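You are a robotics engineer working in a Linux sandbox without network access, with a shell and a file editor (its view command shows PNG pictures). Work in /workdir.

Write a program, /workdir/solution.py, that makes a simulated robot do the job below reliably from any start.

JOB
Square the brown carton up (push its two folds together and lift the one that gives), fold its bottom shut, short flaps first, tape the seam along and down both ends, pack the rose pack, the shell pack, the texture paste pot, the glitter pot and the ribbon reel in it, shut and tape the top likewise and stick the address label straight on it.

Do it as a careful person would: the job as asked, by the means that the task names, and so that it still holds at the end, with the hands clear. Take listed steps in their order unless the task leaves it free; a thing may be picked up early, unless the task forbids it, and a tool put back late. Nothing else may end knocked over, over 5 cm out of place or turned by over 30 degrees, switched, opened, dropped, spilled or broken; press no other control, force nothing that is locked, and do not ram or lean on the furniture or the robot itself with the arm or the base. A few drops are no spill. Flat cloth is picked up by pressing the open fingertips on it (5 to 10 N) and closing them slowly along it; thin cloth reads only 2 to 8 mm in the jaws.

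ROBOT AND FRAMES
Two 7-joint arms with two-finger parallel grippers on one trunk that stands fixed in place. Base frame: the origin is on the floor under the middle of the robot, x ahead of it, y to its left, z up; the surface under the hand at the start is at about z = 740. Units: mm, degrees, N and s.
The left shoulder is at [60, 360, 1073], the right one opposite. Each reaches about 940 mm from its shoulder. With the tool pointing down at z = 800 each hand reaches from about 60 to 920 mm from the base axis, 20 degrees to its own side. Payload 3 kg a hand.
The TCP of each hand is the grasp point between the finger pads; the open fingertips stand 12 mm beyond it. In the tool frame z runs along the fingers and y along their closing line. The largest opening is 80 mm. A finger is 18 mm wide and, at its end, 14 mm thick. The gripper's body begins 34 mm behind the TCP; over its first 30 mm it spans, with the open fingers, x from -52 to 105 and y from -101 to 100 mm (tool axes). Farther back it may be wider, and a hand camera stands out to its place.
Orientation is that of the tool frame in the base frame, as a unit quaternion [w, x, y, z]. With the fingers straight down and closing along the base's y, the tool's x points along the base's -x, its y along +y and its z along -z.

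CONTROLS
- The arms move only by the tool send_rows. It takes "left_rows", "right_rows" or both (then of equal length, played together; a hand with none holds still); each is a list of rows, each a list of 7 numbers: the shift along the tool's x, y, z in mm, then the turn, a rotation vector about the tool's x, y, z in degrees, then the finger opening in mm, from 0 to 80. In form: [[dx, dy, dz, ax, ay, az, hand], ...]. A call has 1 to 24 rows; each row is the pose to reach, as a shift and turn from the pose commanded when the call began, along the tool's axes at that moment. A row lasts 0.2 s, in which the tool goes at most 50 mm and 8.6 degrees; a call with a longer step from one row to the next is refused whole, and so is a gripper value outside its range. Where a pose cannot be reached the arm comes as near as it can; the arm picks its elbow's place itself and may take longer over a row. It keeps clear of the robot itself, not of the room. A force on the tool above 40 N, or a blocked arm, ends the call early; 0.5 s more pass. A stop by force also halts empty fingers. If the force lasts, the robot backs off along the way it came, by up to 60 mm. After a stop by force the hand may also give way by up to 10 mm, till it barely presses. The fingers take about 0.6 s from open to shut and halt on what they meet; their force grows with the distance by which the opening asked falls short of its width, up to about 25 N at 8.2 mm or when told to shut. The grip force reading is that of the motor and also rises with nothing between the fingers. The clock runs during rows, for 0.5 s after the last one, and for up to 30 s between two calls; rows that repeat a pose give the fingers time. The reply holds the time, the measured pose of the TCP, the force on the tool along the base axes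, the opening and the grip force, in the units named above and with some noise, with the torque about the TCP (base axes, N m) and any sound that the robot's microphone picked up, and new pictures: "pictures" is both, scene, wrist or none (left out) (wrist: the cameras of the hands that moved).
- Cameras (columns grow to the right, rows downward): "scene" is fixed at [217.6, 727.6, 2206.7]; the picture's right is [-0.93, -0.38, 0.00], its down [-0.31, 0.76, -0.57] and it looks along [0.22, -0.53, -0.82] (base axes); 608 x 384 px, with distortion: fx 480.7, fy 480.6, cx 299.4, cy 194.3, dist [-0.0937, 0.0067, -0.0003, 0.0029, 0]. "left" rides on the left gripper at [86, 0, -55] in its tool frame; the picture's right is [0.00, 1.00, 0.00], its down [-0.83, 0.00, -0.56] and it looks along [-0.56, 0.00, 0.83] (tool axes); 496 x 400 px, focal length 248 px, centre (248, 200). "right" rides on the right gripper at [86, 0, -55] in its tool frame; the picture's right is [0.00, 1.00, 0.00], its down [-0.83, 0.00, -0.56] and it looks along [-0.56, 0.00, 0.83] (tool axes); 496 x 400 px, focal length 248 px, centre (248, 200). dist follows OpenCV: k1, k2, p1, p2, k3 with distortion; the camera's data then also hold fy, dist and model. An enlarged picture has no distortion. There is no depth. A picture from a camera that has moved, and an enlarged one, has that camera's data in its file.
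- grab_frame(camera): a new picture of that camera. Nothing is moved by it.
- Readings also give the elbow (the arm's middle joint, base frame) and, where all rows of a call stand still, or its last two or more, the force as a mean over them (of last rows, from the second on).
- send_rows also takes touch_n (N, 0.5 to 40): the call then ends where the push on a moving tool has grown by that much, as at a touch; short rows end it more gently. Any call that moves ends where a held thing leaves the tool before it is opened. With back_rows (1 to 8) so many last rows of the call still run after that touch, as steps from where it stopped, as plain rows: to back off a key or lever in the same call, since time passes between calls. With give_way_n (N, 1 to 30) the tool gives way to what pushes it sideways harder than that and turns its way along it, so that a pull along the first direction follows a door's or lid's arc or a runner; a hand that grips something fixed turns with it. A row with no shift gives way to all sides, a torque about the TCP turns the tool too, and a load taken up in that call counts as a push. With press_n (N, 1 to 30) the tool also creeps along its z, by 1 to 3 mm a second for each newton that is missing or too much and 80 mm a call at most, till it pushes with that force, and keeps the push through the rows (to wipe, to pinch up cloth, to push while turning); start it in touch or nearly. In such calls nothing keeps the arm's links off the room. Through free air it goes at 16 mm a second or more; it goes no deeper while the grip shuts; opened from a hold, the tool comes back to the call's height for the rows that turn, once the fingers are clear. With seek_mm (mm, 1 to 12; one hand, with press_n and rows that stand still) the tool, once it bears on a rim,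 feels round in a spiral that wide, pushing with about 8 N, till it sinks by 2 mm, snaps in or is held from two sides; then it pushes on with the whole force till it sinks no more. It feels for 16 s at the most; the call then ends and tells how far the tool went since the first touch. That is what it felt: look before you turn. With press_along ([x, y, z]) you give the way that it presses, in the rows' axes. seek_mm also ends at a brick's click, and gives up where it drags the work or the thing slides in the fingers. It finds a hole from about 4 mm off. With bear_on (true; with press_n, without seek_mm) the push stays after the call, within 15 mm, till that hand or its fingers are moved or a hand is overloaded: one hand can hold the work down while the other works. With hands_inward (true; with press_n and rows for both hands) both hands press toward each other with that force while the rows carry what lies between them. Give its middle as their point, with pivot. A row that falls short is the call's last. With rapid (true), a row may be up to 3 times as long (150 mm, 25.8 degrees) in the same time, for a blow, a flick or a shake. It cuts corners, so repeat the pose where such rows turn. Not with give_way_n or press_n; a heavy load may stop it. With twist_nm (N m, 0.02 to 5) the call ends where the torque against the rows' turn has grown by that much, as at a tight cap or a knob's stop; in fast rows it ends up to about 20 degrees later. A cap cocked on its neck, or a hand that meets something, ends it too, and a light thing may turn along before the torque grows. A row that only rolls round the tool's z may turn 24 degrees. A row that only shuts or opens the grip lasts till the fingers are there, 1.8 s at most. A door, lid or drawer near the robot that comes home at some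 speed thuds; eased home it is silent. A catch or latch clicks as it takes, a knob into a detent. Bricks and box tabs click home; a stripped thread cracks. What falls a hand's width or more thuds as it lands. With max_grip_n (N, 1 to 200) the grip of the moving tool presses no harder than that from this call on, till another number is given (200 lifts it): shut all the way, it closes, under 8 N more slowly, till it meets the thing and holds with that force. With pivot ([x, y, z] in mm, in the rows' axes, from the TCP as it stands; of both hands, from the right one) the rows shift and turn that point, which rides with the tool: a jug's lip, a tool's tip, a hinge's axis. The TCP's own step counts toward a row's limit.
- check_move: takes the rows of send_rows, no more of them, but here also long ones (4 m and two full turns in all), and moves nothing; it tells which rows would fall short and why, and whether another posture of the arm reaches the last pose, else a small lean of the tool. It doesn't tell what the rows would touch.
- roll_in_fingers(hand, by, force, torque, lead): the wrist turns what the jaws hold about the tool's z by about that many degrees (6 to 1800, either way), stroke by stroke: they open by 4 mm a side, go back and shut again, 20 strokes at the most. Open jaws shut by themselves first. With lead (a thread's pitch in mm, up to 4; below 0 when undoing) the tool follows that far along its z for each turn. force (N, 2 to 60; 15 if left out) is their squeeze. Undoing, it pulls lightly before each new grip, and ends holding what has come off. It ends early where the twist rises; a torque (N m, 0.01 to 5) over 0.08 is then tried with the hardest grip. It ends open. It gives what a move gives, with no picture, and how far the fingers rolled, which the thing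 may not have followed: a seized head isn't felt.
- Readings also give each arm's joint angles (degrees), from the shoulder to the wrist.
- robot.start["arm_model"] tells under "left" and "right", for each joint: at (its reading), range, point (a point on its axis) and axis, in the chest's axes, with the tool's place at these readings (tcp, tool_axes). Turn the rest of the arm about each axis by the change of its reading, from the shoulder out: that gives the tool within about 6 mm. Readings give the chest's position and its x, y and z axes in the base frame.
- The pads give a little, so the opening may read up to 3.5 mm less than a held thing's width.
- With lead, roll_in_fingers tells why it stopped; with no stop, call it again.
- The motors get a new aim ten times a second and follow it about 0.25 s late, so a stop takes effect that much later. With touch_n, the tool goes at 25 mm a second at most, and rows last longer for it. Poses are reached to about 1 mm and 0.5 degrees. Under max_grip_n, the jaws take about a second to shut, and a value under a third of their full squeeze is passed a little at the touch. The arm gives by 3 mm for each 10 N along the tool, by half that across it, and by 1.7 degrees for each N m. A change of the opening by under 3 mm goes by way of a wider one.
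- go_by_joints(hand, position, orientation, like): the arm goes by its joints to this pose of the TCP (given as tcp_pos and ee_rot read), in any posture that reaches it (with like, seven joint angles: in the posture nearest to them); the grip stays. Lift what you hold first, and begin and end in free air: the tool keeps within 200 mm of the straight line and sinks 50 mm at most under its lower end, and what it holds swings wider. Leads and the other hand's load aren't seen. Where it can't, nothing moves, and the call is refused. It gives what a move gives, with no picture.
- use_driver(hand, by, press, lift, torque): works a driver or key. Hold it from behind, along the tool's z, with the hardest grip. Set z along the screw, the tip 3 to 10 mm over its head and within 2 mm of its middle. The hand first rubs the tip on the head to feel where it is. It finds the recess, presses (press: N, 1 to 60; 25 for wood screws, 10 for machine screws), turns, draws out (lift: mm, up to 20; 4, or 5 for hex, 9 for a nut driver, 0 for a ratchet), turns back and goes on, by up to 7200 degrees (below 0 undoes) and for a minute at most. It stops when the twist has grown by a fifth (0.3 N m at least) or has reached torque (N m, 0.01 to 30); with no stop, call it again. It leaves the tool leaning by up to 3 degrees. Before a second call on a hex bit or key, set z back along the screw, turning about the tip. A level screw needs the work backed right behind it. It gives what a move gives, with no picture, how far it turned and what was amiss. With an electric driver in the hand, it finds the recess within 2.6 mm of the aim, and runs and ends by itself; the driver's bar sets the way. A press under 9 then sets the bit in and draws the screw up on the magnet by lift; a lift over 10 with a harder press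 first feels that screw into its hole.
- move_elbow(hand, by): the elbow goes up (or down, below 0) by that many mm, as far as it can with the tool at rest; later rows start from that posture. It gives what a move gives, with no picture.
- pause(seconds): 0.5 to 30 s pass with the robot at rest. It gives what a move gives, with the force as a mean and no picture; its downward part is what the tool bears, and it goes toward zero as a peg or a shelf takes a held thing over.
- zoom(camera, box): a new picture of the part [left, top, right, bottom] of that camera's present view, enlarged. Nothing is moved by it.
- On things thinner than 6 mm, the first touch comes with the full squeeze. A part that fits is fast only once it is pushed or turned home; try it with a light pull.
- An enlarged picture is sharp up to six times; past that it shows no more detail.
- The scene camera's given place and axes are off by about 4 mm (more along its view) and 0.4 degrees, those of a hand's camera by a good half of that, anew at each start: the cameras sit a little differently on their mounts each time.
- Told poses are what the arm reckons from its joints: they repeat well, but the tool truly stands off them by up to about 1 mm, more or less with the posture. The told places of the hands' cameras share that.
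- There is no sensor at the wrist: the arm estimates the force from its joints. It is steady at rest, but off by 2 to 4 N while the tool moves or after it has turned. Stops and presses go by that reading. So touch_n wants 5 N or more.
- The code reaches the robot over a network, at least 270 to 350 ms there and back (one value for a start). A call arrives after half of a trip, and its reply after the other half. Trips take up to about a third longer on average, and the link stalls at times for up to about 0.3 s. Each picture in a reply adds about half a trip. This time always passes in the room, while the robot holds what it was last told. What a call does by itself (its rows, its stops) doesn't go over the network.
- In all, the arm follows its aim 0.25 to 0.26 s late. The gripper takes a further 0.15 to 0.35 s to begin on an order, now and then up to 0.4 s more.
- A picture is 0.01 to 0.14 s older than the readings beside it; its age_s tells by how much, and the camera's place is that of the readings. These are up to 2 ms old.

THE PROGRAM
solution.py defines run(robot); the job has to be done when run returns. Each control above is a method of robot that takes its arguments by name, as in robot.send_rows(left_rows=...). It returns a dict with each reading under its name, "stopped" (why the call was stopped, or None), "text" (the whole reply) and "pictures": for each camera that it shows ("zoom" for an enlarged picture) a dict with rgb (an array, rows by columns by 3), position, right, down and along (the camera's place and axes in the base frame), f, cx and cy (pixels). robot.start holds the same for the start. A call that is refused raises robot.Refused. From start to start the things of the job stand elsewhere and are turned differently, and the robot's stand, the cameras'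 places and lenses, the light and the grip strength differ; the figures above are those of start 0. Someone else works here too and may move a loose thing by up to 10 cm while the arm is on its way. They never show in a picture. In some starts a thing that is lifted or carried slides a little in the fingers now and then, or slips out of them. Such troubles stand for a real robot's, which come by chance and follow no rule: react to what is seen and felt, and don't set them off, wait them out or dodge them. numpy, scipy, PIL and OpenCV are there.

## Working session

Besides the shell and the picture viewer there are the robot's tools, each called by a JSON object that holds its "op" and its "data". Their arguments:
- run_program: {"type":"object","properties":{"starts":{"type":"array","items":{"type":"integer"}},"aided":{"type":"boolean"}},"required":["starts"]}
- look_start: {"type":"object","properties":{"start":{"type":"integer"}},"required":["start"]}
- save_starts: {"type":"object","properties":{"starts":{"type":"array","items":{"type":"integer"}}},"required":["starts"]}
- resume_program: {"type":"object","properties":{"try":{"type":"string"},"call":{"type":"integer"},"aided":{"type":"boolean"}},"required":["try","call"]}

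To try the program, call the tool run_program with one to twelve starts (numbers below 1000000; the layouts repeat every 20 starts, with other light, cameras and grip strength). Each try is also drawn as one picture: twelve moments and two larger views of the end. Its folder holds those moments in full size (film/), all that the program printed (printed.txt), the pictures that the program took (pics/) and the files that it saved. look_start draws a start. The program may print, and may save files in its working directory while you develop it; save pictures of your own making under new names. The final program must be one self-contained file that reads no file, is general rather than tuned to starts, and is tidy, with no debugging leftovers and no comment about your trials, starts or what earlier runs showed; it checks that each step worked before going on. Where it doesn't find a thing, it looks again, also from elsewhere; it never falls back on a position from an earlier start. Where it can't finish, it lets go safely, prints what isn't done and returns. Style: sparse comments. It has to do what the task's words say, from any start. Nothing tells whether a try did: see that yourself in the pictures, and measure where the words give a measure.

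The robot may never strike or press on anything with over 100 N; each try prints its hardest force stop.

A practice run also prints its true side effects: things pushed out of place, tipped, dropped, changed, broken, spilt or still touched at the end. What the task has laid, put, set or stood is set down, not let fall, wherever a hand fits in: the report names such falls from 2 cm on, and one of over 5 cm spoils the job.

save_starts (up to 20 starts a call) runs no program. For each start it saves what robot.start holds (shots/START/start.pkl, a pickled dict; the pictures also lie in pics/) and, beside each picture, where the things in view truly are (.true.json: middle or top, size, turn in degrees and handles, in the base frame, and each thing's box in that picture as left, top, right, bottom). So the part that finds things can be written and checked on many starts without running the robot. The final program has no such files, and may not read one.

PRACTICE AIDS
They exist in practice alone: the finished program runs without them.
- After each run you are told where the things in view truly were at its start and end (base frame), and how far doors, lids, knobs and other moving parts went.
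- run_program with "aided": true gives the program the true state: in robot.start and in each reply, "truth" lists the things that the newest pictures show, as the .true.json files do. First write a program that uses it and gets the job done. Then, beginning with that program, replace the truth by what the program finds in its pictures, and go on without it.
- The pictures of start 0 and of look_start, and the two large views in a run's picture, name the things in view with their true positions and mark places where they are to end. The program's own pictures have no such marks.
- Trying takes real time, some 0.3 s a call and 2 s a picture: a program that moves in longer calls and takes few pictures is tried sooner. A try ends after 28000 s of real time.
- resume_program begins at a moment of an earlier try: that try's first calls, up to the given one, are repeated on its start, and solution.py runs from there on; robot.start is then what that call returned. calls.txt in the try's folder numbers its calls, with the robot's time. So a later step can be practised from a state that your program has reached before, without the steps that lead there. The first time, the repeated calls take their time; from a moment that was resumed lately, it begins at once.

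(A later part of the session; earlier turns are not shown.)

```bash
cd /workdir && cat src/see.py
```

```text
TABLE = 740.0
LENS = vec(86, 0, -55)
PAD = vec(45, 38.6, 94.3)

# Colours as (red - green, blue - green) in log units, relative to the table's wood.
WHITE, PINK, BLUE, PURPLE = vec(-.20, .28), vec(.02, .24), vec(-.50, .44), vec(-.16, .52)
MINT, YELLOW = vec(-.61, .19), vec(-.07, -.35)

# Telling colour, length, width and height.
GOODS = {'rose pack': (PINK, 80, 50, 30), 'shell pack': (BLUE, 70, 45, 26), 'texture paste pot': (MINT, 52, 52, 40),
         'glitter pot': (YELLOW, 38, 38, 38), 'ribbon reel': (PURPLE, 52, 52, 26)}


def heading(deg):
    return turn(Z, deg) @ X


def azimuth(v):
    return float(np.degrees(np.arctan2(v[1], v[0])))


def wrap(deg, period=360):
    return (deg + period / 2) % period - period / 2


def disc(r):
    return cv2.getStructuringElement(cv2.MORPH_ELLIPSE, (2 * int(r) + 1,) * 2)


class Place:
    """A level frame: a lies along its heading and b to the left of that."""

    skew, fit, fallen = 0.0, 0.0, False

    def __init__(self, mid, deg, z):
        self.mid, self.deg = vec(mid[0], mid[1], z), deg
        self.a, self.b = heading(deg), heading(deg + 90)

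    def at(self, a=0.0, b=0.0, z=0.0):
        return self.mid + a * self.a + b * self.b + z * Z

    def place(self, a=0.0, b=0.0, z=0.0, deg=0.0):
        return Place(self.at(a, b), self.deg + deg, self.mid[2] + z)

    def near(self, other, within):
        return other is not None and np.linalg.norm(other.mid - self.mid) < within


def lens_offset(pics):
    """How far a hand camera sits off its told place, in its own axes, from where it sees the open finger pads."""
    grey = np.max([np.asarray(p['rgb'], np.float32).max(axis=2) for p in pics], axis=0)
    f, cx, cy = (pics[0][k] for k in ('f', 'cx', 'cy'))
    rays = []
    for s in (-1, 1):
        u, v = int(cx + s * f * PAD[0] / PAD[2]) - 45, int(cy + f * PAD[1] / PAD[2]) - 55
        part = cv2.GaussianBlur(grey[v:v + 110, u:u + 90], (0, 0), 0.8)
        dark = np.median(part[45:65, 37:53])
        mask = cv2.morphologyEx(np.uint8(part < dark + 0.45 * (np.median(part) - dark)), cv2.MORPH_OPEN, disc(2))
        rims = cv2.findContours(mask, cv2.RETR_EXTERNAL, cv2.CHAIN_APPROX_NONE)[0]
        m = cv2.moments(max(rims, key=cv2.contourArea)) if rims else {'m00': 0}
        if not 1500 < m['m00'] * (248 / f) ** 2 < 2900:
            return None
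        rays.append(vec((u + 0.5 + m['m10'] / m['m00'] - cx) / f, (v + 0.5 + m['m01'] / m['m00'] - cy) / f, 1))
    if abs(rays[0][1] - rays[1][1]) > 0.015:
        return None
    return PAD * vec(0, 1, 1) - (rays[0] + rays[1]) * PAD[0] / (rays[1][0] - rays[0][0])


class Shot:
    """A hand camera's picture as brightness and two colour differences, all relative to the wood."""

    def __init__(self, pic, opening, offset, wood=None):
        self.axes = np.array([pic['right'], pic['down'], pic['along']], float)
        self.eye = np.array(pic['position'], float) + offset @ self.axes
        self.f, self.centre = pic['f'], vec(pic['cx'], pic['cy']) - 0.5
        r, g, b = np.log(np.asarray(pic['rgb'], np.float32) + 8).transpose(2, 0, 1)
        tone = np.dstack([g, r - g, b - g])
        hidden = np.zeros(g.shape, np.uint8)
        for s in (-1, 1):
            u = 1.08 * opening - 3
            finger = [(u, 272), (1.2 * u + 52, 272), (1.5 * u + 125, 345), (1.8 * u + 150, 400), (u + 20, 400), (u, 350)]
            cv2.fillPoly(hidden, [np.int32([(self.centre[0] + s * x, y) for x, y in finger])], 1)
        soft = cv2.blur(tone, (5, 5))[hidden == 0]
        brown = soft[(soft[:, 1] - soft[:, 2] > 0.3) & (np.abs(soft[:, 1] + soft[:, 2] + 0.1) < 0.2)]
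        base = np.median(brown if len(brown) > 500 else soft, axis=0)
        self.wood = base[1:] if wood is None else wood
        self.tone = tone - np.float32([base[0], *self.wood])
        self.tone[hidden > 0] = np.nan

    def at(self, points):
        """The tones seen at these points (rows x columns x 3); nan where they are out of sight."""
        d = (points - self.eye) @ self.axes.T
        uv = np.float32(self.centre + self.f * d[..., :2] / np.maximum(d[..., 2:], 1))
        return cv2.remap(self.tone, uv[..., 0], uv[..., 1], cv2.INTER_LINEAR, borderValue=(np.nan,) * 3)


class Plan:
    """A shot laid out on the level plane at height z."""

    def __init__(self, shot, z, low=(200, -950), high=(1100, 600), step=2.0):
        self.low, self.step, self.z = np.array(low[:2], float), step, z
        x, y = np.meshgrid(np.arange(low[0], high[0], step), np.arange(low[1], high[1], step))
        self.points = np.dstack([x, y, np.full_like(x, z)])
        tone = shot.at(self.points)
        self.seen = np.isfinite(tone[..., 0])
        self.tone = np.nan_to_num(tone)
        self.light, self.red, self.blue = self.tone.transpose(2, 0, 1)

    def like(self, colour, within):
        return np.hypot(self.red - colour[0], self.blue - colour[1]) < within

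    def on_wood(self, mask, part):
        """Whether a patch is wholly in sight, with wood round that part of it."""
        near, around = (cv2.dilate(mask, disc(r / self.step)) > mask for r in (4, 20))
        return self.seen[near].all() and (self.like((-.03, 0), 0.16) & self.seen)[around].mean() > part

    def patches(self, mask, close=0, clean=0, least=100):
        """(middle, long side, short side, heading of the long side, mask) of each patch."""
        mask = cv2.morphologyEx(np.uint8(mask), cv2.MORPH_CLOSE, disc(close / self.step))
        cv2.drawContours(mask, cv2.findContours(mask, cv2.RETR_EXTERNAL, cv2.CHAIN_APPROX_SIMPLE)[0], -1, 1, -1)
        mask = cv2.morphologyEx(mask, cv2.MORPH_OPEN, disc(clean / self.step))
        for rim in cv2.findContours(mask, cv2.RETR_EXTERNAL, cv2.CHAIN_APPROX_SIMPLE)[0]:
            if cv2.contourArea(rim) * self.step ** 2 >= least:
                mid, (w, h), deg = cv2.minAreaRect(rim)
                yield (vec(*(self.low + self.step * np.array(mid)), self.z), self.step * max(w, h), self.step * min(w, h),
                       deg + 90 * (h > w), cv2.drawContours(np.zeros_like(mask), [rim], 0, 1, -1))


def cardness(tone):
    """About 1 on brown card, which is a shade greener than the wood, and about 0 on all else."""
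    green, warm = -tone[..., 1] - tone[..., 2], tone[..., 1] - tone[..., 2]
    return np.clip(green / 0.05, -0.4, 1.6) * np.clip((warm + 0.2) / 0.1, 0, 1)


def spot_card(shot, z, size, near, within, headings):
    """The rough middle and heading of a level rectangle of card, and how well it stands out."""
    step = 4.0
    r = int(np.hypot(*size) / 2 / step) + 6
    plan = Plan(shot, z, near - within - r * step, near + within + r * step, step / 2)
    card = cv2.resize(cardness(cv2.blur(plan.tone, (3, 3))), None, fx=0.5, fy=0.5, interpolation=cv2.INTER_AREA)
    x, y = np.meshgrid(*[np.arange(-r, r + 1) * step] * 2)
    best = (-1,)
    for deg in headings:
        c, s, _ = heading(deg)
        out = np.maximum(np.abs(x * c + y * s) - size[0] / 2, np.abs(y * c - x * s) - size[1] / 2)
        inner, outer = (out < 0) & (out > -18), (out > 0) & (out < 18)
        fit = cv2.matchTemplate(card, np.float32(inner / inner.sum() - outer / outer.sum()), cv2.TM_CCORR)
        _, score, _, at = cv2.minMaxLoc(fit)
        if score > best[0]:
            best = score, vec(*(plan.low + step * (np.array(at) + r + 0.25)), z), deg
    return best


def edge_pair(shot, mid, deg, length, gap, reach=10.0, slack=3.0, swing=5.0, slope=0.0):
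    """Two parallel card edges, gap apart and about deg in heading: their sideways shift, heading and strengths."""
    along, across = heading(deg), heading(deg + 90)
    pixel = np.linalg.norm(shot.eye - mid) / shot.f
    s = np.linspace(-length / 2, length / 2, 60)
    pad = int(2 * (slack + 8 * pixel))
    t = np.arange(-int(2 * reach) - pad, int(2 * reach) + pad + 1) / 2
    best = (-np.inf,)
    for lean in np.arange(-swing, swing + 0.1, 0.5):
        sides = []
        for side in (-1, 1):
            offset = side * gap / 2 / np.cos(np.radians(lean)) + t + s[:, None] * np.tan(np.radians(lean))
            tone = shot.at(mid + side * slope / 2 * Z + s[:, None, None] * along + offset[..., None] * across)
            hue, light, warm = (np.nan_to_num(gaussian_filter1d(v, blur * pixel, order=1)).reshape(5, 12, -1).mean(axis=1) * 2.5 * blur * pixel
                                for v, blur in ((cardness(tone), 4), (tone[..., 0], 1.4), (tone[..., 1] - tone[..., 2], 3)))
            step = np.hypot(light, warm)
            sides.append(np.mean(0.3 * np.tanh(-2 * side * hue) + step / (step + 0.08), axis=0))
        for d in range(-int(2 * slack), int(2 * slack) + 1):
            one, other = np.roll(sides[0], d)[pad:-pad], np.roll(sides[1], -d)[pad:-pad]
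            both = one + other - 0.15 * (d / 2 / slack) ** 2
            k = np.argmax(both)
            if both[k] > best[0]:
                best = both[k], t[pad + k], deg + lean, (one[k], other[k])
    return best[1:]


def find_flat(shot, near=vec(650, -250, 0), within=300):
    """The flat carton's middle and its heading from the left fold to the right one."""
    score, mid, deg = spot_card(shot, TABLE + 8, (343, 241), near, within, range(0, 180, 3))
    if score < 0.35:
        return None
    shift, lean, _ = edge_pair(shot, mid, deg, 320, 241)
    mid = mid + shift * heading(deg + 90)
    shift, deg, _ = edge_pair(shot, mid, lean - 90, 220, 340.5, slack=1.5, swing=2)
    mid, deg = mid + shift * heading(lean), deg + 90
    s, t = np.meshgrid(np.arange(18, 44), np.r_[-112:-58:2, 58:112:2])
    slots = [np.nan_to_num(shot.at(mid - s[..., None] * heading(d) + t[..., None] * heading(d + 90))[..., 0])
             for d in (deg, deg + 180)]
    depth = [np.mean(np.median(v, axis=1) - v.min(axis=1)) for v in slots]
    return Place(mid, wrap(deg + 180 * np.argmax(depth)), TABLE) if abs(depth[0] - depth[1]) > 0.08 else None


def find_box(shot, near, within, size, sides, ends):
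    """The carton seen from above, where its outline lies at these heights along the sides and at both ends."""
    def fitted(mid, deg, swing, handicap):
        shift, lean, one = edge_pair(shot, mid, deg, size[0] - 30, size[1], 16, size[2], swing)
        mid = vec(*(mid + shift * heading(deg + 90))[:2], TABLE + np.mean(ends))
        shift, deg, other = edge_pair(shot, mid, lean - 90, 122, size[0], 22, 1.5, 9, ends[1] - ends[0])
        box = Place(mid + shift * heading(lean), lean, TABLE)
        box.skew, box.fit = deg + 90 - lean, np.mean(one + other) * (min(one) > 0.45) - handicap
        return box

    above = shot.eye[2] - TABLE
    outline = size[0] * (above - sides) / (above - np.mean(ends)), size[1]
    _, mid, deg = spot_card(shot, TABLE + sides, outline, near.mid, within, near.deg + np.arange(-45, 46, 3))
    box = max(fitted(near.at(z=sides), near.deg, 5, 0), fitted(mid, deg, 15, 0.025), key=lambda box: box.fit)
    return box if box.fit > 0.57 else None


def find_sleeve(shot, near):
    """By how many degrees the lying carton has opened, and where it would lie if it were flat."""
    found = []
    for deg in (3, 13, 23, 33, 45, 60, 90):
        top, shrunk = 7 + 140 * sin(deg), 140 - 140 * cos(deg)
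        box = find_box(shot, near.place(-shrunk / 2), 130, (342 - shrunk, 243, 4), top, (top if deg == 90 else 7, top))
        if box:
            found.append((box.fit, deg, box.place(shrunk / 2)))
    return max(found)[1:] if found else (0, find_flat(shot, near.mid, 130))


def find_gun(shot):
    """The middle of the tape roll and the heading from the handle to the head."""
    def teal(z):
        plan = Plan(shot, z, step=1.5)
        return list(plan.patches((plan.red < -0.6) & (plan.blue > 0.05), close=3, clean=4, least=1200))

    for hub, long, short, *_ in teal(TABLE + 55):
        if 62 < short and long < 84:
            for mid, long, short, deg, _ in teal(TABLE + 38):
                deg += 180 * ((hub - mid) @ heading(deg) < 0)
                if long > 85 and short < 50 and np.linalg.norm((hub - 122 * heading(deg) - 27 * heading(deg + 90) - mid)[:2]) < 30:
                    return Place(hub, wrap(deg), TABLE)
    return None


def gun_in_hand(shot, p, R):
    """The gun's droop about the closing line and its place along the fingers, from the handle's apparent width."""
    rows = np.arange(10, 260, 2)
    tone = shot.tone[rows]
    widths = ((tone[..., 1] < -0.45) & (tone[..., 2] > 0)).sum(axis=1)
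    if widths.min() < 40 or tone[:, int(shot.centre[0]), 0].min() < -1.8:
        return None
    sound = np.abs(np.polyval(siegelslopes(widths, rows), rows) - widths) < 2.5
    widths = np.polyval(np.polyfit(rows[sound], widths[sound], 1), rows)
    rays = shot.axes[2] + np.outer((rows - shot.centre[1]) / shot.f, shot.axes[1])
    x, _, z = ((shot.eye + rays * (22 * shot.f / widths)[:, None] - p) @ R).T
    slope, height = np.polyfit(x, z, 1)
    return -np.degrees(np.arctan(slope)) - 1, height + 9.5


def is_taped(shot, top, end):
    """Whether tape lies on that half of the seam and runs at least 35 mm down that end."""
    def stripe(points):
        tone = shot.at(np.array(points)[:, None] + np.arange(-60, 61, 2)[:, None] * top.b)
        return np.nanmedian(tone[:, 23:38], axis=1) - np.nanmedian(tone[:, np.r_[:11, -11:0]], axis=1)

    seam = stripe([top.at(end * a) for a in range(0, 90, 3)])
    tail = stripe([top.at(end * (HALF_LONG + CARD / 2), 0, -z) for z in range(14, 36, 3)])
    return np.mean(np.linalg.norm(seam, axis=1) > 0.1) > 0.8 and np.all(tail[:, 1] - tail[:, 2] > 0.2)


def find_front(shot):
    """The x of the table's front edge."""
    plan = Plan(shot, TABLE, (220, -700), (640, 100))
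    rise = np.abs(plan.light[:, 3:] - plan.light[:, :-3]) * (plan.seen[:, 3:] & plan.seen[:, :-3])
    return 223.0 + 2 * np.argmax(np.median(rise, axis=0))


def in_sight(shot, point, box):
    """Whether the line of sight to a point passes the carton and its spread flaps."""
    line = point + (shot.eye - point) * np.linspace(0, 0.7, 40)[:, None]
    a, b, z = np.abs((line - box.mid) @ np.c_[box.a, box.b, Z]).T
    return not np.any((a < 105) & (z < 170) & (b < np.interp(z, (100, 148, 152), (75, 128, 75))))


def find_good(shot, name, near, within, box):
    """A thing's top face at about the height of near, headed along its long side."""
    colour, length, width, _ = GOODS[name]
    plan = Plan(shot, near[2], near - within, near + within, 1.0 if within > 150 else 0.5)
    pot = name.endswith('pot')
    found = []
    for spread in (0.2, 0.25, 0.3, 0.35) if pot else (0.14, 0.11):
        tinted = plan.like(colour, spread)
        face = tinted if pot else tinted | plan.like(WHITE, 0.8 * spread) | plan.like((WHITE + colour) / 2, 0.8 * spread)
        for *_, mask in plan.patches(face & plan.seen & (plan.light > -1.2), close=3, clean=6, least=500):
            bright = plan.light > np.percentile(plan.light[mask > 0], 85) - (0.22 if pot else 0.45)
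            for mid, long, short, deg, top in plan.patches((mask > 0) & bright, close=4, clean=7, least=500):
                misfit = abs(long - length) + abs(short - width)
                if misfit < 20 and tinted[top > 0].mean() > 0.05 and plan.on_wood(top, 0.3) and in_sight(shot, mid, box):
                    radius = plan.step * np.sqrt(top.sum() / np.pi)
                    unround = np.mean(np.linalg.norm(plan.points[top > 0] - mid, axis=1) > radius) * (length == width)
                    if within < 150 or unround < 0.06:
                        found.append((misfit + 200 * unround, Place(mid, deg, near[2])))
    return min(found, key=lambda f: f[0])[1] if found else None


def find_fallen(shot, name, box):
    """The top of a thing that lies on its side, headed along the longer side of its outline."""
    colour, length, width, height = GOODS[name]
    plan = Plan(shot, TABLE + 3 + width / 2, shot.eye - 260, shot.eye + 260, 1.0)
    white = plan.like(WHITE, 0.14) & (plan.light > -0.8)
    tinted = plan.like(colour, 0.2) & (plan.light > -1.1) & ~white & ~plan.like((0, 0), 0.16)
    if name.endswith('pot'):
        for *_, sheet in plan.patches(white, close=2, clean=20):
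            white &= cv2.dilate(sheet, disc(4)) == 0
    body = cv2.medianBlur(np.uint8(tinted | white if name.endswith('pot') else tinted), 3)
    for mid, long, short, deg, mask in plan.patches(body, close=4, clean=8, least=500):
        if (abs(long - length) + abs(short - height) < 20 and tinted[mask > 0].mean() > 0.2
                and plan.on_wood(mask, 0.5) and in_sight(shot, mid, box)):
            top = Place(mid, deg, TABLE + 3 + width)
            top.fallen = True
            return top
    return None


def lies_in(shot, box, name):
    plan = Plan(shot, TABLE + 50, box.mid - 130, box.mid + 130, 1.0)
    inside = np.all(np.abs((plan.points - box.mid) @ np.c_[box.a, box.b]) < (100, 70), axis=2)
    tinted = plan.like(GOODS[name][0], 0.2 if name.endswith('pot') else 0.16) & (plan.light > -0.9)
    return cv2.erode(np.uint8(tinted & inside), np.ones((2, 2))).sum() > (400 if name.endswith('pot') else 220)


def find_label(shot, near, within):
    """The label at the height of near, headed along its long side and away from the robot."""
    plan = Plan(shot, near[2], near - within, near + within, 1.0 if within > 150 else 0.5)
    for *_, mask in plan.patches(plan.like(WHITE, 0.13) & (plan.light > -1.2), close=3, clean=12, least=4000):
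        bright = plan.light > np.percentile(plan.light[mask > 0], 95) - 0.4
        for mid, long, short, deg, _ in plan.patches((mask > 0) & bright, close=3, clean=12, least=4000):
            if abs(long - 92) < 8 and abs(short - 62) < 8:
                return Place(mid, wrap(deg, 180), near[2])
    return None


class Bench:
    """How much room the table leaves between the things on it."""

    def __init__(self, shots, front, flat):
        self.front = front
        plans = [Plan(shot, TABLE, step=4.0) for shot in shots]
        self.low, points = plans[0].low, plans[0].points
        free = (np.abs((points - flat.mid) @ flat.a) < 180) & (np.abs((points - flat.mid) @ flat.b) < 130)
        free |= points[..., 0] < front + 8
        board = False
        for plan in plans:
            light, red, blue = cv2.blur(plan.tone, (3, 3)).transpose(2, 0, 1)
            board |= (red + blue < -0.02) & (red - blue < -0.05) & (np.hypot(red, blue) < 0.2)
            free |= plan.seen & (np.hypot(red, blue) < 0.14) & (light > -0.8)
        taken = cv2.morphologyEx(np.uint8(~free), cv2.MORPH_OPEN, disc(2))
        taken |= cv2.morphologyEx(np.uint8(~free | board), cv2.MORPH_OPEN, disc(2)) & cv2.dilate(taken, disc(6))
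        self.room = 4 * cv2.distanceTransform(1 - taken, cv2.DIST_L2, 5)

    def spots(self, margin, nearest):
        return np.array([(x, y) for x in np.arange(max(self.front + margin, nearest), 700, 10) for y in range(-440, -120, 8)])

    def clear(self, mids, deg, points):
        """For each middle, the least distance to a thing from these points about it."""
        at = np.reshape(mids, (-1, 1, 2)) + np.array(points) @ turn(Z, deg)[:2, :2].T
        i, j = np.clip(np.int32((at - self.low) / 4 + 0.5), 0, np.array(self.room.shape[::-1]) - 1).transpose(2, 0, 1)
        return self.room[j, i].min(axis=1)


def field(a0, a1, b0, b1):
    return [(a, b) for a in np.linspace(a0, a1, int((a1 - a0) / 25) + 2) for b in np.linspace(b0, b1, int((b1 - b0) / 25) + 2)]
```

```bash
cd /workdir && cat src/core.py src/kin.py src/main.py
```

```text
"""Squares, folds, tapes, packs, seals and labels a carton with two arms."""
import re
from contextlib import suppress

import cv2
import numpy as np
from scipy.ndimage import gaussian_filter1d
from scipy.spatial.transform import Rotation as Rot
from scipy.stats import siegelslopes

X, Y, Z = np.eye(3)
HANDS = ('left', 'right')
GIVE = 0.55  # mm a newton by which a pressing hand stays short of its aim


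def vec(*a):
    return np.array(a, float)


def unit(v):
    v = np.asarray(v, float)
    return v / np.linalg.norm(v)


def turn(axis, deg):
    return Rot.from_rotvec(unit(axis) * np.radians(deg)).as_matrix()


def rotvec(R):
    return np.degrees(Rot.from_matrix(R).as_rotvec())


def tool(z, x):
    """Tool axes with the fingers along z and the camera's side toward x."""
    z = unit(z)
    x = unit(np.asarray(x, float) - z * np.dot(x, z))
    return np.column_stack([x, np.cross(z, x), z])


def quat(R):
    q = Rot.from_matrix(R).as_quat()
    return [float(q[3]), float(q[0]), float(q[1]), float(q[2])]


DOWN = tool(-Z, -X)


class Stuck(Exception):
    """A step cannot be finished."""


class Short(Stuck):
    """An arm has not quite reached its pose."""


class Bumped(Stuck):
    """An arm was stopped by something in its way."""


class Missed(Stuck):
    """A thing was not where it had been seen."""


class Slipped(Stuck):
    """A held thing has left the fingers."""


class Arms:
    """Moves of the two hands, given in the base frame."""

    def __init__(self, robot):
        self.robot = robot
        self.last = robot.start
        self.aim = {h: self.pose(h) for h in HANDS}
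        self.chain = {h: Chain(robot.start, h) for h in HANDS}
        self.grip = {h: 80.0 if self.width(h) > 78 else self.width(h) for h in HANDS}
        self.taken_at = {}

    def pose(self, h):
        w, x, y, z = self.last[h + '_ee_rot']
        return np.array(self.last[h + '_tcp_pos'], float), Rot.from_quat([x, y, z, w]).as_matrix()

    def pos(self, h):
        return self.pose(h)[0]

    def force(self, h):
        return np.array(self.last.get(h + '_mean force', self.last[h + '_force']), float)

    def width(self, h):
        return float(self.last[h + '_grip_width'])

    def joints(self, h):
        return np.array(self.last[h + '_joint angles'], float)

    def heard(self, sound):
        return bool(re.search('heard.*' + sound, self.last['text']))

    def check_hold(self):
        if self.taken_at and 'left the tool' in (self.last['stopped'] or ''):
            self.taken_at.clear()
            raise Slipped('a thing slipped out of the fingers')

    def play(self, tracks, jolts=0, **opts):
        """Plays one (position, axes, opening) a row, going on after so many force stops. Tells whether a touch ended it."""
        for a in range(0, len(next(iter(tracks.values()))), 24):
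            rows = {}
            for h, track in tracks.items():
                p0, R0 = self.aim[h]
                rows[h + '_rows'] = [[*map(float, R0.T @ (p - p0)), *map(float, rotvec(R0.T @ R)), float(g)]
                                     for p, R, g in track[a:a + 24]]
            self.last = self.robot.send_rows(**rows, **opts)
            why, short = self.last['stopped'] or '', 'out of reach' in self.last['text']
            for h, track in tracks.items():
                p, R, self.grip[h] = track[a:a + 24][-1]
                self.aim[h] = self.pose(h) if why or short else (p, R)
            self.check_hold()
            if 'as was asked' in why:
                return True
            if 'left the tool' in why or 'limit' in why and jolts > 0:
                done = a + int(re.search(r'row (\d+)', why).group(1)) - 1
                return self.play(self.rows({h: track[done:] for h, track in tracks.items()}, 25, 20), jolts - 1, **opts)
            if why or short:
                raise Bumped(why) if why else Short('a pose is out of reach')
        return False

    def rows(self, ways, speed, spin):
        now = {h: (*self.aim[h], self.grip[h]) for h in ways}
        tracks = {h: [] for h in ways}
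        for k in range(len(next(iter(ways.values())))):
            nxt = {}
            for h, way in ways.items():
                w = tuple(way[k]) + (None,) * (3 - len(way[k]))
                nxt[h] = tuple(a if b is None else np.asarray(b, float) for a, b in zip(now[h], w))
            n = 1
            for h in ways:
                n = max(n, int(np.ceil(np.linalg.norm(nxt[h][0] - now[h][0]) / (0.2 * speed) - 1e-6)),
                        int(np.ceil(np.linalg.norm(rotvec(now[h][1].T @ nxt[h][1])) / (0.2 * spin) - 1e-6)))
            for h in ways:
                (p0, R0, _), (p1, R1, g) = now[h], nxt[h]
                r = Rot.from_matrix(R0.T @ R1).as_rotvec()
                tracks[h] += [(p0 + (p1 - p0) * i / n, R0 @ Rot.from_rotvec(r * i / n).as_matrix(), float(g))
                              for i in range(1, n + 1)]
            now = nxt
        return tracks

    def path(self, ways, speed=200.0, spin=40.0, hold=0, **opts):
        """ways: hand -> waypoints (position, axes, opening; None keeps it), passed at the same moments."""
        tracks = {h: track + track[-1:] * hold for h, track in self.rows(ways, speed, spin).items()}
        return self.play(tracks, 2 if speed <= 60 else 0, **opts)

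    def move(self, h, p=None, R=None, grip=None, **opts):
        return self.path({h: [(p, R, grip)]}, **opts)

    def bear(self, h, newtons):
        """Presses straight down, and keeps that push while the other hand works."""
        p, R = self.aim[h]
        self.move(h, hold=7, press_n=newtons, press_along=[*map(float, -R[2])], bear_on=True)
        self.aim[h] = vec(p[0], p[1], self.pos(h)[2] - GIVE * newtons), R

    def jump(self, h, p, R, like):
        try:
            self.last = self.robot.go_by_joints(hand=h, position=[*map(float, p)], orientation=quat(R), like=[*map(float, like)])
        except self.robot.Refused as why:
            raise Short(str(why)) from None
        self.aim[h] = self.pose(h)
        self.check_hold()
        if self.last['stopped']:
            raise Bumped(self.last['stopped'])

    def ready(self, h, poses, sway=65):
        """Goes to the first of these poses, in free air, in a posture that serves for all, the elbow within sway of its best."""
        q, best = self.chain[h].follow(poses)
        _, spare = self.chain[h].follow([self.pose(h)] + list(poses), self.joints(h)[None])
        high = min(self.pos(h)[2], poses[0][0][2]) > TABLE + 260
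        if spare < np.clip(best - 2, 0, 20 if high else 10) or high and abs(self.joints(h)[2]) > abs(q[2]) + sway:
            with suppress(Short):
                return self.jump(h, *poses[0][:2], q)
        try:
            self.move(h, *poses[0][:2], speed=240, hold=2)
        except Short:
            if not high:
                raise
            self.jump(h, *poses[0][:2], q)
        self.aim[h] = self.pose(h)


class Chain:
    """Kinematics of one arm in the base frame, for many postures at once."""

    def __init__(self, start, hand):
        m = start['arm_model'][hand]
        C, c = np.array(start['chest axes'], float).T, np.array(start['chest position'], float)
        self.at = np.array(m['at'], float)
        self.lo, self.hi = np.array(m['range'], float).T
        self.points = np.array(m['point'], float) @ C.T + c
        self.axes = np.array([unit(C @ np.array(a)) for a in m['axis']])
        self.skews = np.array([np.cross(np.eye(3), a) for a in self.axes])
        self.tcp = C @ np.array(m['tcp'], float) + c
        self.R = Rot.from_matrix(C @ np.array(m['tool_axes'], float).T).as_matrix()
        self.seeds = np.array([[15 - s, 25, s, 115, w, 55, r]
                               for s in (-50, 0, 50) for w in (-80, 0, 80) for r in (-150, -45, 60)], float)

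    def forward(self, q):
        a = np.radians(q - self.at)[:, :, None, None]
        turns = np.eye(3) + np.sin(a) * self.skews + (1 - np.cos(a)) * (self.skews @ self.skews)
        R, t = np.tile(np.eye(3), (len(q), 1, 1)), 0.0
        points, axes = np.zeros((2, len(q), 7, 3))
        for i in range(7):
            points[:, i], axes[:, i] = R @ self.points[i] + t, R @ self.axes[i]
            R = R @ turns[:, i]
            t = points[:, i] - R @ self.points[i]
        return R @ self.tcp + t, R @ self.R, points, axes

    def inverse(self, p, R, q, rounds):
        """The postures reached from q, and how many degrees each has to spare (below 0: not reached)."""
        mid, half = (self.lo + self.hi) / 2, (self.hi - self.lo) / 2
        for k in range(rounds + 1):
            p1, R1, points, axes = self.forward(q)
            err = np.c_[(p - p1) / 300, Rot.from_matrix(R @ R1.transpose(0, 2, 1)).as_rotvec()]
            size = np.linalg.norm(err, axis=1)
            if k == rounds:
                break
            Jt = np.concatenate([np.cross(axes, p1[:, None] - points) / 300, axes], axis=2)
            J = Jt.transpose(0, 2, 1)
            Ji = Jt @ np.linalg.inv(J @ Jt + 2e-3 * np.eye(6))
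            dq = Ji @ (err * np.minimum(1, 0.6 / (size[:, None] + 1e-9)))[..., None]
            if k < rounds - 3:
                strain = ((q - mid) / half) ** 5 + q * vec(0, 0, 0.002, 0, 0, 0, 0)
                dq -= 0.4 * (np.eye(7) - Ji @ J) @ strain[..., None]
            q = np.clip(q + np.degrees(np.clip(dq[..., 0], -0.6, 0.6)), self.lo, self.hi)
        spare = np.minimum(np.minimum(q - self.lo, self.hi - q).min(axis=1), (q[:, 3] - 28) / 2)
        return q, np.where(size < 0.006, spare, -1 - 100 * size)

    def follow(self, poses, seeds=None):
        """The best first posture for passing through poses, and the least it has to spare on the way."""
        first, spare = self.inverse(*poses[0][:2], self.seeds if seeds is None else seeds, 25)
        q = first
        for (p0, R0, *_), (p1, R1, *_) in zip(poses, poses[1:]):
            r = Rot.from_matrix(R0.T @ R1).as_rotvec()
            n = int(max(np.linalg.norm(p1 - p0) / 80, np.linalg.norm(r) / 0.3)) + 1
            for i in range(1, n + 1):
                q, s = self.inverse(p0 + (p1 - p0) * i / n, R0 @ Rot.from_rotvec(r * i / n).as_matrix(), q, 7)
                spare = np.minimum(spare, s)
        k = np.argmax(np.minimum(spare, 25) - 0.05 * np.abs(first[:, 2]))
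        return first[k], spare[k]

def run(robot):
    packer = Packer(robot)
    steps = packer.steps()
    for k, (_, step, *args) in enumerate(steps):
        try:
            step(*args)
        except Exception as why:
            print('Stopped: %s. Not done: %s.' % (why, ', '.join(name for name, *_ in steps[k:])))
            break
    packer.clear_hands()
```

```bash
cd /workdir && sed -n 1,380p src/job.py
```

```text
FLAP, CARD = 71.0, 3.5
HALF_LONG, HALF_WIDE = 101.75, 71.75
LONG_HINGE, SHORT_HINGE = 50.7, 46.7
ON_FLAPS, ON_BOTTOM = LONG_HINGE + FLAP, LONG_HINGE + CARD / 2
FLAT = field(-172, 172, -121, 121)
TABLE_TOP = Place((0, 0), 0, TABLE), (2000, 2000), 0
GUN_HIGH = vec(560, -420, 1100), turn(Z, 10) @ DOWN
SIDE = {'left': 1, 'right': -1}
OTHER = {'left': 'right', 'right': 'left'}
LABEL, LABEL_HEIGHT = 'address label', 75
GENTLE, FIRM = 19, 200

# Where the fingertips go along the carton, the hand's lean there, the thing's slant, and the grip's depth and offset.
BERTHS = {'rose pack': (-56, 10, 32, 8, 30), 'shell pack': (52, 7, 42, 8, 27), 'texture paste pot': (55, 10, 0, 12, 0),
          'glitter pot': (-56, 10, 0, 12, 0), 'ribbon reel': (-4, -7, 0, 10, 0)}


def touch(point, side, tilt, opening=0):
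    """The fingertips' lowest edge at point, the camera toward side and the hand leaning that way."""
    t = np.radians(tilt)
    R = tool(-Z * np.cos(t) - side * np.sin(t), side)
    return point - R @ vec(9 * np.sign(tilt), 0, 12), R, opening


def nip(sheet, a, z, pitch, opening=None):
    """The fingertips above and below a level sheet, pointing along it, down by pitch and a little to the left."""
    R = tool(sheet.a * cos(pitch) - Z * sin(pitch), sheet.b) @ turn(Y, 9)
    return sheet.at(a, 0, z) - 12 * R[:, 2], R, opening


def clamp(h, axle, deg, half):
    """The open fingertips against a side of the carton, half its width from axle, and turned by deg about it."""
    inward = -SIDE[h] * axle.b
    R = turn(axle.b, deg) @ tool(inward * cos(27) - Z * sin(27), Z)
    return axle.mid - inward * half - R @ vec(9, 0, 12), R, 50


def sin(deg):
    return np.sin(np.radians(deg))


def cos(deg):
    return np.cos(np.radians(deg))


def hand_points(p, R, opening):
    """Points on the outside of a hand in that pose."""
    blocks = (((-9, 9), opening / 2 + 14, (12,)), ((-11, 11), opening / 2 + 26, (-7,)), ((-52,), 22, (-44, -79)),
              ((73, 105), 25, (-41,)), ((-45, 0, 45), 35, (-110, -160, -220)),
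              *(((-19, -10, 0, 10, 19), y, (-34, -50, -70, -105)) for y in range(21, 102, 10)))
    wrist_knob = [(x, y, -142) for x in (-20, 20) for y in (-60, -80, -100)]
    return p + np.array([(x, s * y, z) for xs, y, zs in blocks for x in xs for z in zs for s in (-1, 1)] + wrist_knob) @ R.T


def clearance(points, blocks):
    """The least distance of the points from upright blocks (top face, half sides, rounding)."""
    least = np.inf
    for top, half, rounding in blocks:
        d = points - top.mid
        out = np.abs(d @ np.c_[top.a, top.b]) - half
        aside = np.linalg.norm(np.maximum(out, 0), axis=1) + np.minimum(out.max(axis=1), 0) - rounding
        least = min(least, np.maximum(aside, d[:, 2]).min())
    return least


class Packer(Arms):
    def __init__(self, robot):
        super().__init__(robot)
        self.lens = {h: np.zeros(3) for h in HANDS}
        self.wood = {h: None for h in HANDS}
        self.things, self.packed, self.gun_home = {}, [], None

    def picture(self, h):
        return self.robot.grab_frame(camera=h)['pictures'][h]

    def shot(self, h):
        return Shot(self.picture(h), self.width(h), self.lens[h], self.wood[h])

    def rise(self, h, z):
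        p = self.pos(h)
        if p[2] < z - 5:
            with suppress(Short):
                self.move(h, vec(p[0], p[1], z))

    def park(self, h, clear_of=0):
        p = vec(410, max(360, clear_of + 290) if h == 'left' else -520, 1120)
        if np.linalg.norm(self.pos(h) - p) > 20:
            self.rise(h, 1060)
            self.ready(h, [(p, DOWN)])

    def peer(self, h, eye):
        """A shot straight down from eye, or aslant from nearer by where the arm is too short."""
        for lean, back in ((24, 0), (14, 55), (4, 115), (-6, 185)):
            R = turn(Y, lean) @ DOWN
            p = eye - back * X - R @ LENS
            if self.chain[h].follow([(p, R)])[1] > 8:
                break
        self.rise(h, min(p[2], 1060))
        self.grip[h] = 80
        self.ready(h, [(p, R)])
        if self.width(h) < 78:
            self.move(h, grip=80)
        return self.shot(h)

    def search(self, what, find, y):
        for x, aside in ((580, 0), (470, -90), (680, -90), (680, 70), (470, 70)):
            found = find(self.peer('right', vec(x, y + aside, 1220)))
            if found:
                return found
        raise Stuck('the %s is not to be seen' % what)

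    def survey(self):
        pics = {h: [self.robot.start['pictures'][h]] for h in HANDS}
        self.path({'left': [(vec(420, 130, 1230), DOWN, 80)], 'right': [(vec(290, -330, 1230), DOWN, 80)]})
        pics['right'].append(self.picture('right'))
        self.move('right', vec(420, -400, 1230))
        shots = []
        for h in HANDS:
            pics[h].append(self.picture(h))
            offset = lens_offset(pics[h])
            self.lens[h] = self.lens[h] if offset is None else offset
            shots.append(Shot(pics[h][-1], 80, self.lens[h]))
            self.wood[h] = shots[-1].wood
        self.box = find_flat(shots[1]) or self.search('flat carton', find_flat, -280)
        self.gun = find_gun(shots[1]) or self.search('tape gun', find_gun, -540)
        self.bench = Bench(shots, find_front(Shot(pics['right'][1], 80, self.lens['right'])), self.box)
        self.note_things(shots[0])
        self.station = self.choose_station()

    def choose_station(self):
        spots = self.bench.spots(112, 540)
        room = self.bench.clear(spots, 13, field(-105, 140, -75, 75) + field(-101, 101, -175, 175))
        hand = np.vstack([hand_points(*clamp('left', Place((x, 0), deg, TABLE + z), tip, 88))
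                          for x, deg, z, tip in ((0, 0, 118, 50), (-24, 0, 103, -58), (0, 12, 76, 32))])
        blocks = self.blocks()
        room = np.minimum(room, [2.5 * clearance(hand + vec(*spot, 0), blocks) for spot in spots])
        mid = spots[np.argmax(np.minimum(room, 25) - 0.1 * np.linalg.norm((spots - (552, -190)) * (1.5, 1), axis=1))]
        return Place(mid, np.interp(mid[0], (550, 620), (13, 9)), TABLE)

    def see_flat(self):
        self.park('left')
        for dx, height, within in ((0, 400, 130), (-80, 480, 300), (60, 480, 300)):
            flat = find_flat(self.peer('right', self.box.at(z=height) + dx * X), self.box.mid, within)
            if flat:
                self.box = flat
                return flat
        raise Stuck('the flat carton is not to be seen')

    def see_box(self, sides, ends=None, size=(206, 152, 14)):
        """Finds the carton from above; sides and ends are the heights of its outline."""
        for height, within in ((240, 110), (240, 110), (330, 200), (240, 110), (240, 110)):
            self.view = self.peer('right', self.box.at(z=sides + height))
            box = find_box(self.view, self.box, within, size, sides, ends or (sides, sides))
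            last, self.box = self.box, box or self.box
            if last.near(box, 35):
                return box
        raise Stuck('the carton does not look as it should')

    def choose_bed(self):
        """Where both hands fit beside the flat carton's folds, with its bottom flaps toward the robot."""
        need = FLAT + field(-292, -172, -24, 24) + field(-250, -172, -105, 105) + field(172, 245, -20, 20)
        spots, best = self.bench.spots(82, 450), (-np.inf,)
        for deg in range(-100, -79, 5):
            worth = (np.minimum(self.bench.clear(spots, deg, need), 28) - 0.4 * abs(deg + 90)
                     - 0.06 * np.linalg.norm(spots - (530, -290), axis=1))
            best = max(best, (worth.max(), deg, np.argmax(worth)))
        return Place(spots[best[2]], best[1], TABLE)

    def slide_flat(self):
        goal, spots = self.choose_bed(), self.bench.spots(82, 450)
        for _ in range(7):
            flat = self.see_flat()
            by = wrap(goal.deg - flat.deg)
            if abs(by) < 4 and np.linalg.norm(goal.mid - flat.mid) < 12:
                return
            by, parts = np.clip(by + 3 * np.sign(by), -110, 110), np.linspace(0.2, 1, 5)
            room = np.min([self.bench.clear(mids, deg, FLAT) for t in parts for mids, deg in (
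                (flat.mid[:2] + (spots - flat.mid[:2]) * t, flat.deg + 0.1 * by * t), (spots, flat.deg + by * (0.1 + 0.8 * t)),
                (spots + (goal.mid[:2] - spots) * t, flat.deg + by * (0.9 + 0.1 * t)))], axis=0)
            via = spots[np.argmax(np.minimum(room, 25) - 0.03 * np.linalg.norm(spots - (flat.mid + goal.mid)[:2] / 2, axis=1))]

            def on(mid, part, z):
                return touch(Place(mid, flat.deg + by * part, TABLE).at(15, 0, z), heading(180 + by * (part - 0.5)), 0, 80)

            self.ready('right', [on(flat.mid, 0, 90), on(flat.mid, 0, 8), on(via, 0.5, 8), on(goal.mid, 1, 8)])
            self.move('right', *on(flat.mid, 0, 20))
            self.move('right', *on(flat.mid, 0, -2), touch_n=7)
            z = self.pos('right')[2] - TABLE - 12 - 2
            self.path({'right': [on(flat.mid, 0, z), on(via, 0.1, z), on(via, 0.9, z), on(goal.mid, 1, z)]}, speed=80, spin=25)
            self.move('right', *on(goal.mid, 1, 60))
        raise Stuck('the flat carton does not slide into place')

    def pry(self, flat, first):
        """Pushes the folds together, lifts the right one and bends the carton so far over that it springs back square."""
        def stop(tilt, z, back=0):
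            return touch(flat.at(-177 - back - 18 * cos(tilt), 0, z), -flat.a, tilt, 24)

        def swing(deg):
            return 140 * (flat.a * cos(deg) + Z * sin(deg))

        def hook(deg, a, z=0):
            opening = np.interp(deg, (48, 77), (70, 40))
            return flat.at(20 + a, 0, 7.7 + z) + swing(deg) - R @ vec(0, np.sign(R[:, 1] @ flat.a) * opening / 2, 12), R, opening

        R = tool(-Z * cos(12) - flat.a * sin(12), -flat.b)
        degs = [first] + [deg for deg in (4, 12, 28, 45, 62, 77) if deg > first]
        squeezes, tilts = np.interp(degs, (4, 12, 25, 45, 77), (20.5, 18.5, 11.5, 5.5, 3)), np.interp(degs, (28, 72), (2, 26))
        tilt = 2 + 0.45 * first
        self.ready('right', [hook(first, 22, 100), hook(first, 22), hook(130, 0)])
        self.ready('left', [stop(tilt, 110 + first), stop(tilt, 0), stop(26, 0)])
        self.path({'left': [stop(tilt, 60), stop(tilt, 10)], 'right': [hook(first, 22, 50), hook(first, 22)]}, speed=100)
        self.move('left', *stop(tilt, -6), touch_n=7, speed=12)
        floor = self.pos('left')[2] - stop(tilt, 0)[0][2] + 0.6
        self.move('left', *stop(tilt, floor))
        for deg, squeeze, tilt in zip(degs, squeezes, tilts):
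            self.path({'right': [hook(deg, -squeeze)], 'left': [stop(tilt, floor + 2 * (deg > 45))]}, speed=25, hold=1)
            if deg == 0 and self.force('right') @ flat.a < 10:
                raise Missed
        if not self.move('right', self.aim['right'][0] - swing(77) / 7, touch_n=12, speed=12):
            raise Missed
        hub = self.pos('right') - swing(77)
        self.move('right', hub + swing(78) * 0.945, hold=1)
        self.path({'left': [stop(26, 80, 5), stop(26, 140, 110)]}, speed=120)
        self.path({'right': [(hub + swing(deg) * np.interp(deg, (92, 134), (0.945, 0.975)),) for deg in range(88, 138, 7)]},
                  speed=35, hold=8)
        self.path({'right': [(hub + swing(deg) + Z * 2,) for deg in (130, 120, 110, 100, 90)]}, speed=60)

    def see_sleeve(self):
        self.park('left')
        for height in (390, 390, 480, 390, 390):
            opened, flat = find_sleeve(self.peer('right', self.box.at(-70, 0, height)), self.box)
            last, self.box = self.box, flat or self.box
            if last.near(flat, 35):
                return opened
        raise Stuck('the carton does not look as it should')

    def square(self):
        bed, opened = self.box, 0
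        for _ in range(5):
            with suppress(Stuck):
                self.pry(self.box, max(opened - 13, 0))
            self.move('right', self.aim['right'][0] + 25 * self.box.a + 60 * Z, speed=60)
            opened = self.see_sleeve()
            if opened == 90:
                self.box = self.box.place(-70)
                return
            if opened < 10 and not bed.near(self.box, 30):
                self.slide_flat()
        raise Stuck('the carton does not square up')

    def tip_over(self, start, end, half, first, lift):
        """Clamps the carton between both hands at start and sets it down at end, a quarter turn away from the robot."""
        def pose(h, t, z, deg, gap):
            return clamp(h, Place(start.mid + (end.mid - start.mid) * t, start.deg + (end.deg - start.deg) * t, z), deg, half + gap)

        def both(*ways, **opts):
            return self.path({h: [pose(h, *w) for w in ways] for h in HANDS}, **opts)

        def course(h, deg):
            ways = [(0, 1070, 0, 70), (0, low, deg, 15), *[(t, TABLE + lift, deg + 90 * t, 0) for t in (0, 1)], (1, down, deg + 90, 15)]
            return [pose(h, *w) for w in ways]

        def ease(deg):
            room = min(clearance(hand_points(*w), self.blocks() + [TABLE_TOP]) for w in course('left', deg))
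            return min(self.chain['left'].follow(course('left', deg))[1], 10) + 0.3 * min(room, 10)

        low, down = start.mid[2], end.mid[2]
        first = max((first + d for d in (0, -3, 3, -6, 6, -10, -15)), key=ease)
        last = first + 90
        for h in HANDS[::-1]:
            self.ready(h, course(h, first))
        both((0, low + 50, first, 35), (0, low, first, 15), speed=150)
        both((0, low, first, -3.5), speed=25, hold=2)
        try:
            both(*[(t, TABLE + lift, first + 90 * t, -3.5) for t in np.linspace(0, 1, 7)], (1, down + 10, last, -3.5),
                 speed=100, spin=25)
        except Stuck:
            both((0, TABLE + lift, first, -3.5), (0, low, first, -3.5), (0, low, first, 35), speed=60, spin=25)
            raise
        both((1, down, last, -3.5), speed=25, hold=1)
        both((1, down, last, 15), (1, down + 60, last / 2, 45), (1, 1060, 0, 70), speed=150)
        self.park('left')

    def stand_up(self):
        box = self.box
        self.box = Place((max(box.mid[0], self.bench.front + 95), box.mid[1]), box.deg, TABLE)
        self.tip_over(box.place(-4, -20, 98.5, 90), self.box.place(0, 25, ON_FLAPS + 20, 90), 103.5, -30, 190)
        self.carry(2 * ON_FLAPS)

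    def carry(self, height):
        """Takes the open carton to the station by a long flap."""
        goal = self.station
        for _ in range(4):
            box = self.see_box(height, (height - 4,) * 2)
            by = wrap(goal.deg - box.deg - 25, 180) + 25
            if abs(by) < 5 and np.linalg.norm(box.mid - goal.mid) < 14:
                self.box = Place(box.mid, goal.deg - by, TABLE)
                self.box.skew = box.skew
                return

            def pinch(t, z, opening=None):
                now = Place(box.mid + (goal.mid - box.mid) * t, goal.deg - by * (1 - t), TABLE)
                return now.at(0, -HALF_WIDE, height - 15 + z), tool(-Z, -now.a), opening

            self.ready('right', [pinch(0, 70), pinch(0, 0), pinch(0.5, 0), pinch(1, 0)])
            self.move('right', *pinch(0, 0, 60), speed=100)
            self.move('right', grip=0, hold=2)
            if self.width('right') > 1:
                self.path({'right': [pinch(t, 30) for t in np.linspace(0, 1, 5)] + [pinch(1, 0)]}, speed=100)
            self.move('right', grip=40, hold=2)
            self.box = goal
        raise Stuck('the carton does not stay in its place')

    def fold(self, level):
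        """Folds the upper flaps of the carton, whose middle is at level, and leaves the left hand pressing them shut."""
        rim = level + ON_FLAPS
        for end in (1, -1):
            box = self.box
            hinge = heading(box.deg + 90 + box.skew)
            inward = -end * np.cross(hinge, Z)

            def edge(deg, z):
                return touch(box.at(end * HALF_LONG, 0, level + SHORT_HINGE + FLAP * cos(deg) + 1.75 * sin(deg) + z)
                             - 35 * hinge + inward * (FLAP * sin(deg) - 5), -hinge, 0)

            self.grip['right'] = 0
            self.ready('right', [edge(0, 45), edge(90, 0)])
            self.move('right', *edge(0, 8), hold=2)
            self.move('right', *edge(0, -4.5), speed=25, hold=1)
            self.path({'right': [edge(deg, z) for deg, z in ((8, -4.5), (16, -4), (30, -2), (45, -1.5), (60, -1), (75, -1), (90, -1), (108, -1))]}, speed=50, hold=1)
            self.path({'right': [edge(80, 3), edge(60, 3), edge(45, 3), edge(45, 70)]}, speed=150)
            self.see_box(rim, (rim - 4 if end > 0 else level + SHORT_HINGE, level + SHORT_HINGE))
        box = self.box

        def pin(z):
            return touch(box.at(0, 34, level + SHORT_HINGE + 1.75 + z), box.b, 15, 80)

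        def push(h, deg, gap=0):
            return self.outside(h, level, deg, gap)

        self.ready('right', [(push('right', 0, 60)[0] + 130 * Z, push('right', 0)[1]), push('right', 0), push('right', 90)])
        self.move('right', *push('right', 0, 50))
        self.ready('left', [pin(115), pin(0), push('left', 0, 30), push('left', 85), self.press(level, -72, 0, 0, 40)])
        self.move('left', *pin(50))
        self.move('left', *pin(-10), speed=60, hold=1)
        self.path({'right': [push('right', deg) for deg in range(-24, 90, 12)]}, speed=50, hold=1)
        self.path({'left': [pin(90), (pin(90)[0] + 110 * box.b, push('left', 0)[1], 0), push('left', 0, 50), push('left', -22)]})
        self.path({'left': [push('left', deg) for deg in range(-11, 90, 11)]}, speed=50, hold=1)
        self.path({'left': [push('left', 60, 3), push('left', 40, 5), self.press(level, -30, 40, 75, 70, 80), self.press(level, -72, 12, 65, 40, 80)]}, speed=120)
        self.path({'left': [self.press(level, -72, 6, 30, 40, 80), self.press(level, -72, 0, 0, 40)]}, speed=50)
        self.bear('left', 18)
        self.move('right', *push('right', 80, 120))
        self.see_box(level + ON_BOTTOM, size=(201, 145, 2))

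    def press(self, level, a, b, z, bearing, opening=60):
        """The left hand on the shut flaps, leaning toward the robot (bearing 0) or the left (90)."""
        return touch(self.box.at(a, b, level + ON_BOTTOM + z), heading(self.box.deg + 180 - bearing), 40, opening)

    def put_back(self, h):
        if h in self.taken_at:
            p, R = self.taken_at[h]
            self.rise(h, 1040)
            self.ready(h, [(vec(p[0], p[1], 1060), R), (p, R)])
            self.move(h, p + 25 * Z, speed=150)
            self.move(h, p - 5 * Z, touch_n=7, speed=15)
            del self.taken_at[h]
            self.move(h, grip=min(self.width(h) + 25, 80), hold=2)
            self.move(h, p + 250 * Z)

    def take_gun(self):
        """Takes the gun by its handle with a finger against the roll, which keeps it from turning in the grip."""
        def handle(a, z, opening=None):
            return self.gun.at(a, -27, 29 + z), tool(-Z, -self.gun.a), opening

        for _ in range(6):
            self.rise('right', 1060)
            self.grip['right'] = 80
            self.ready('right', [handle(-73, 290), handle(-73, 0)], sway=12)
            self.move('right', *handle(-73, 150))
```

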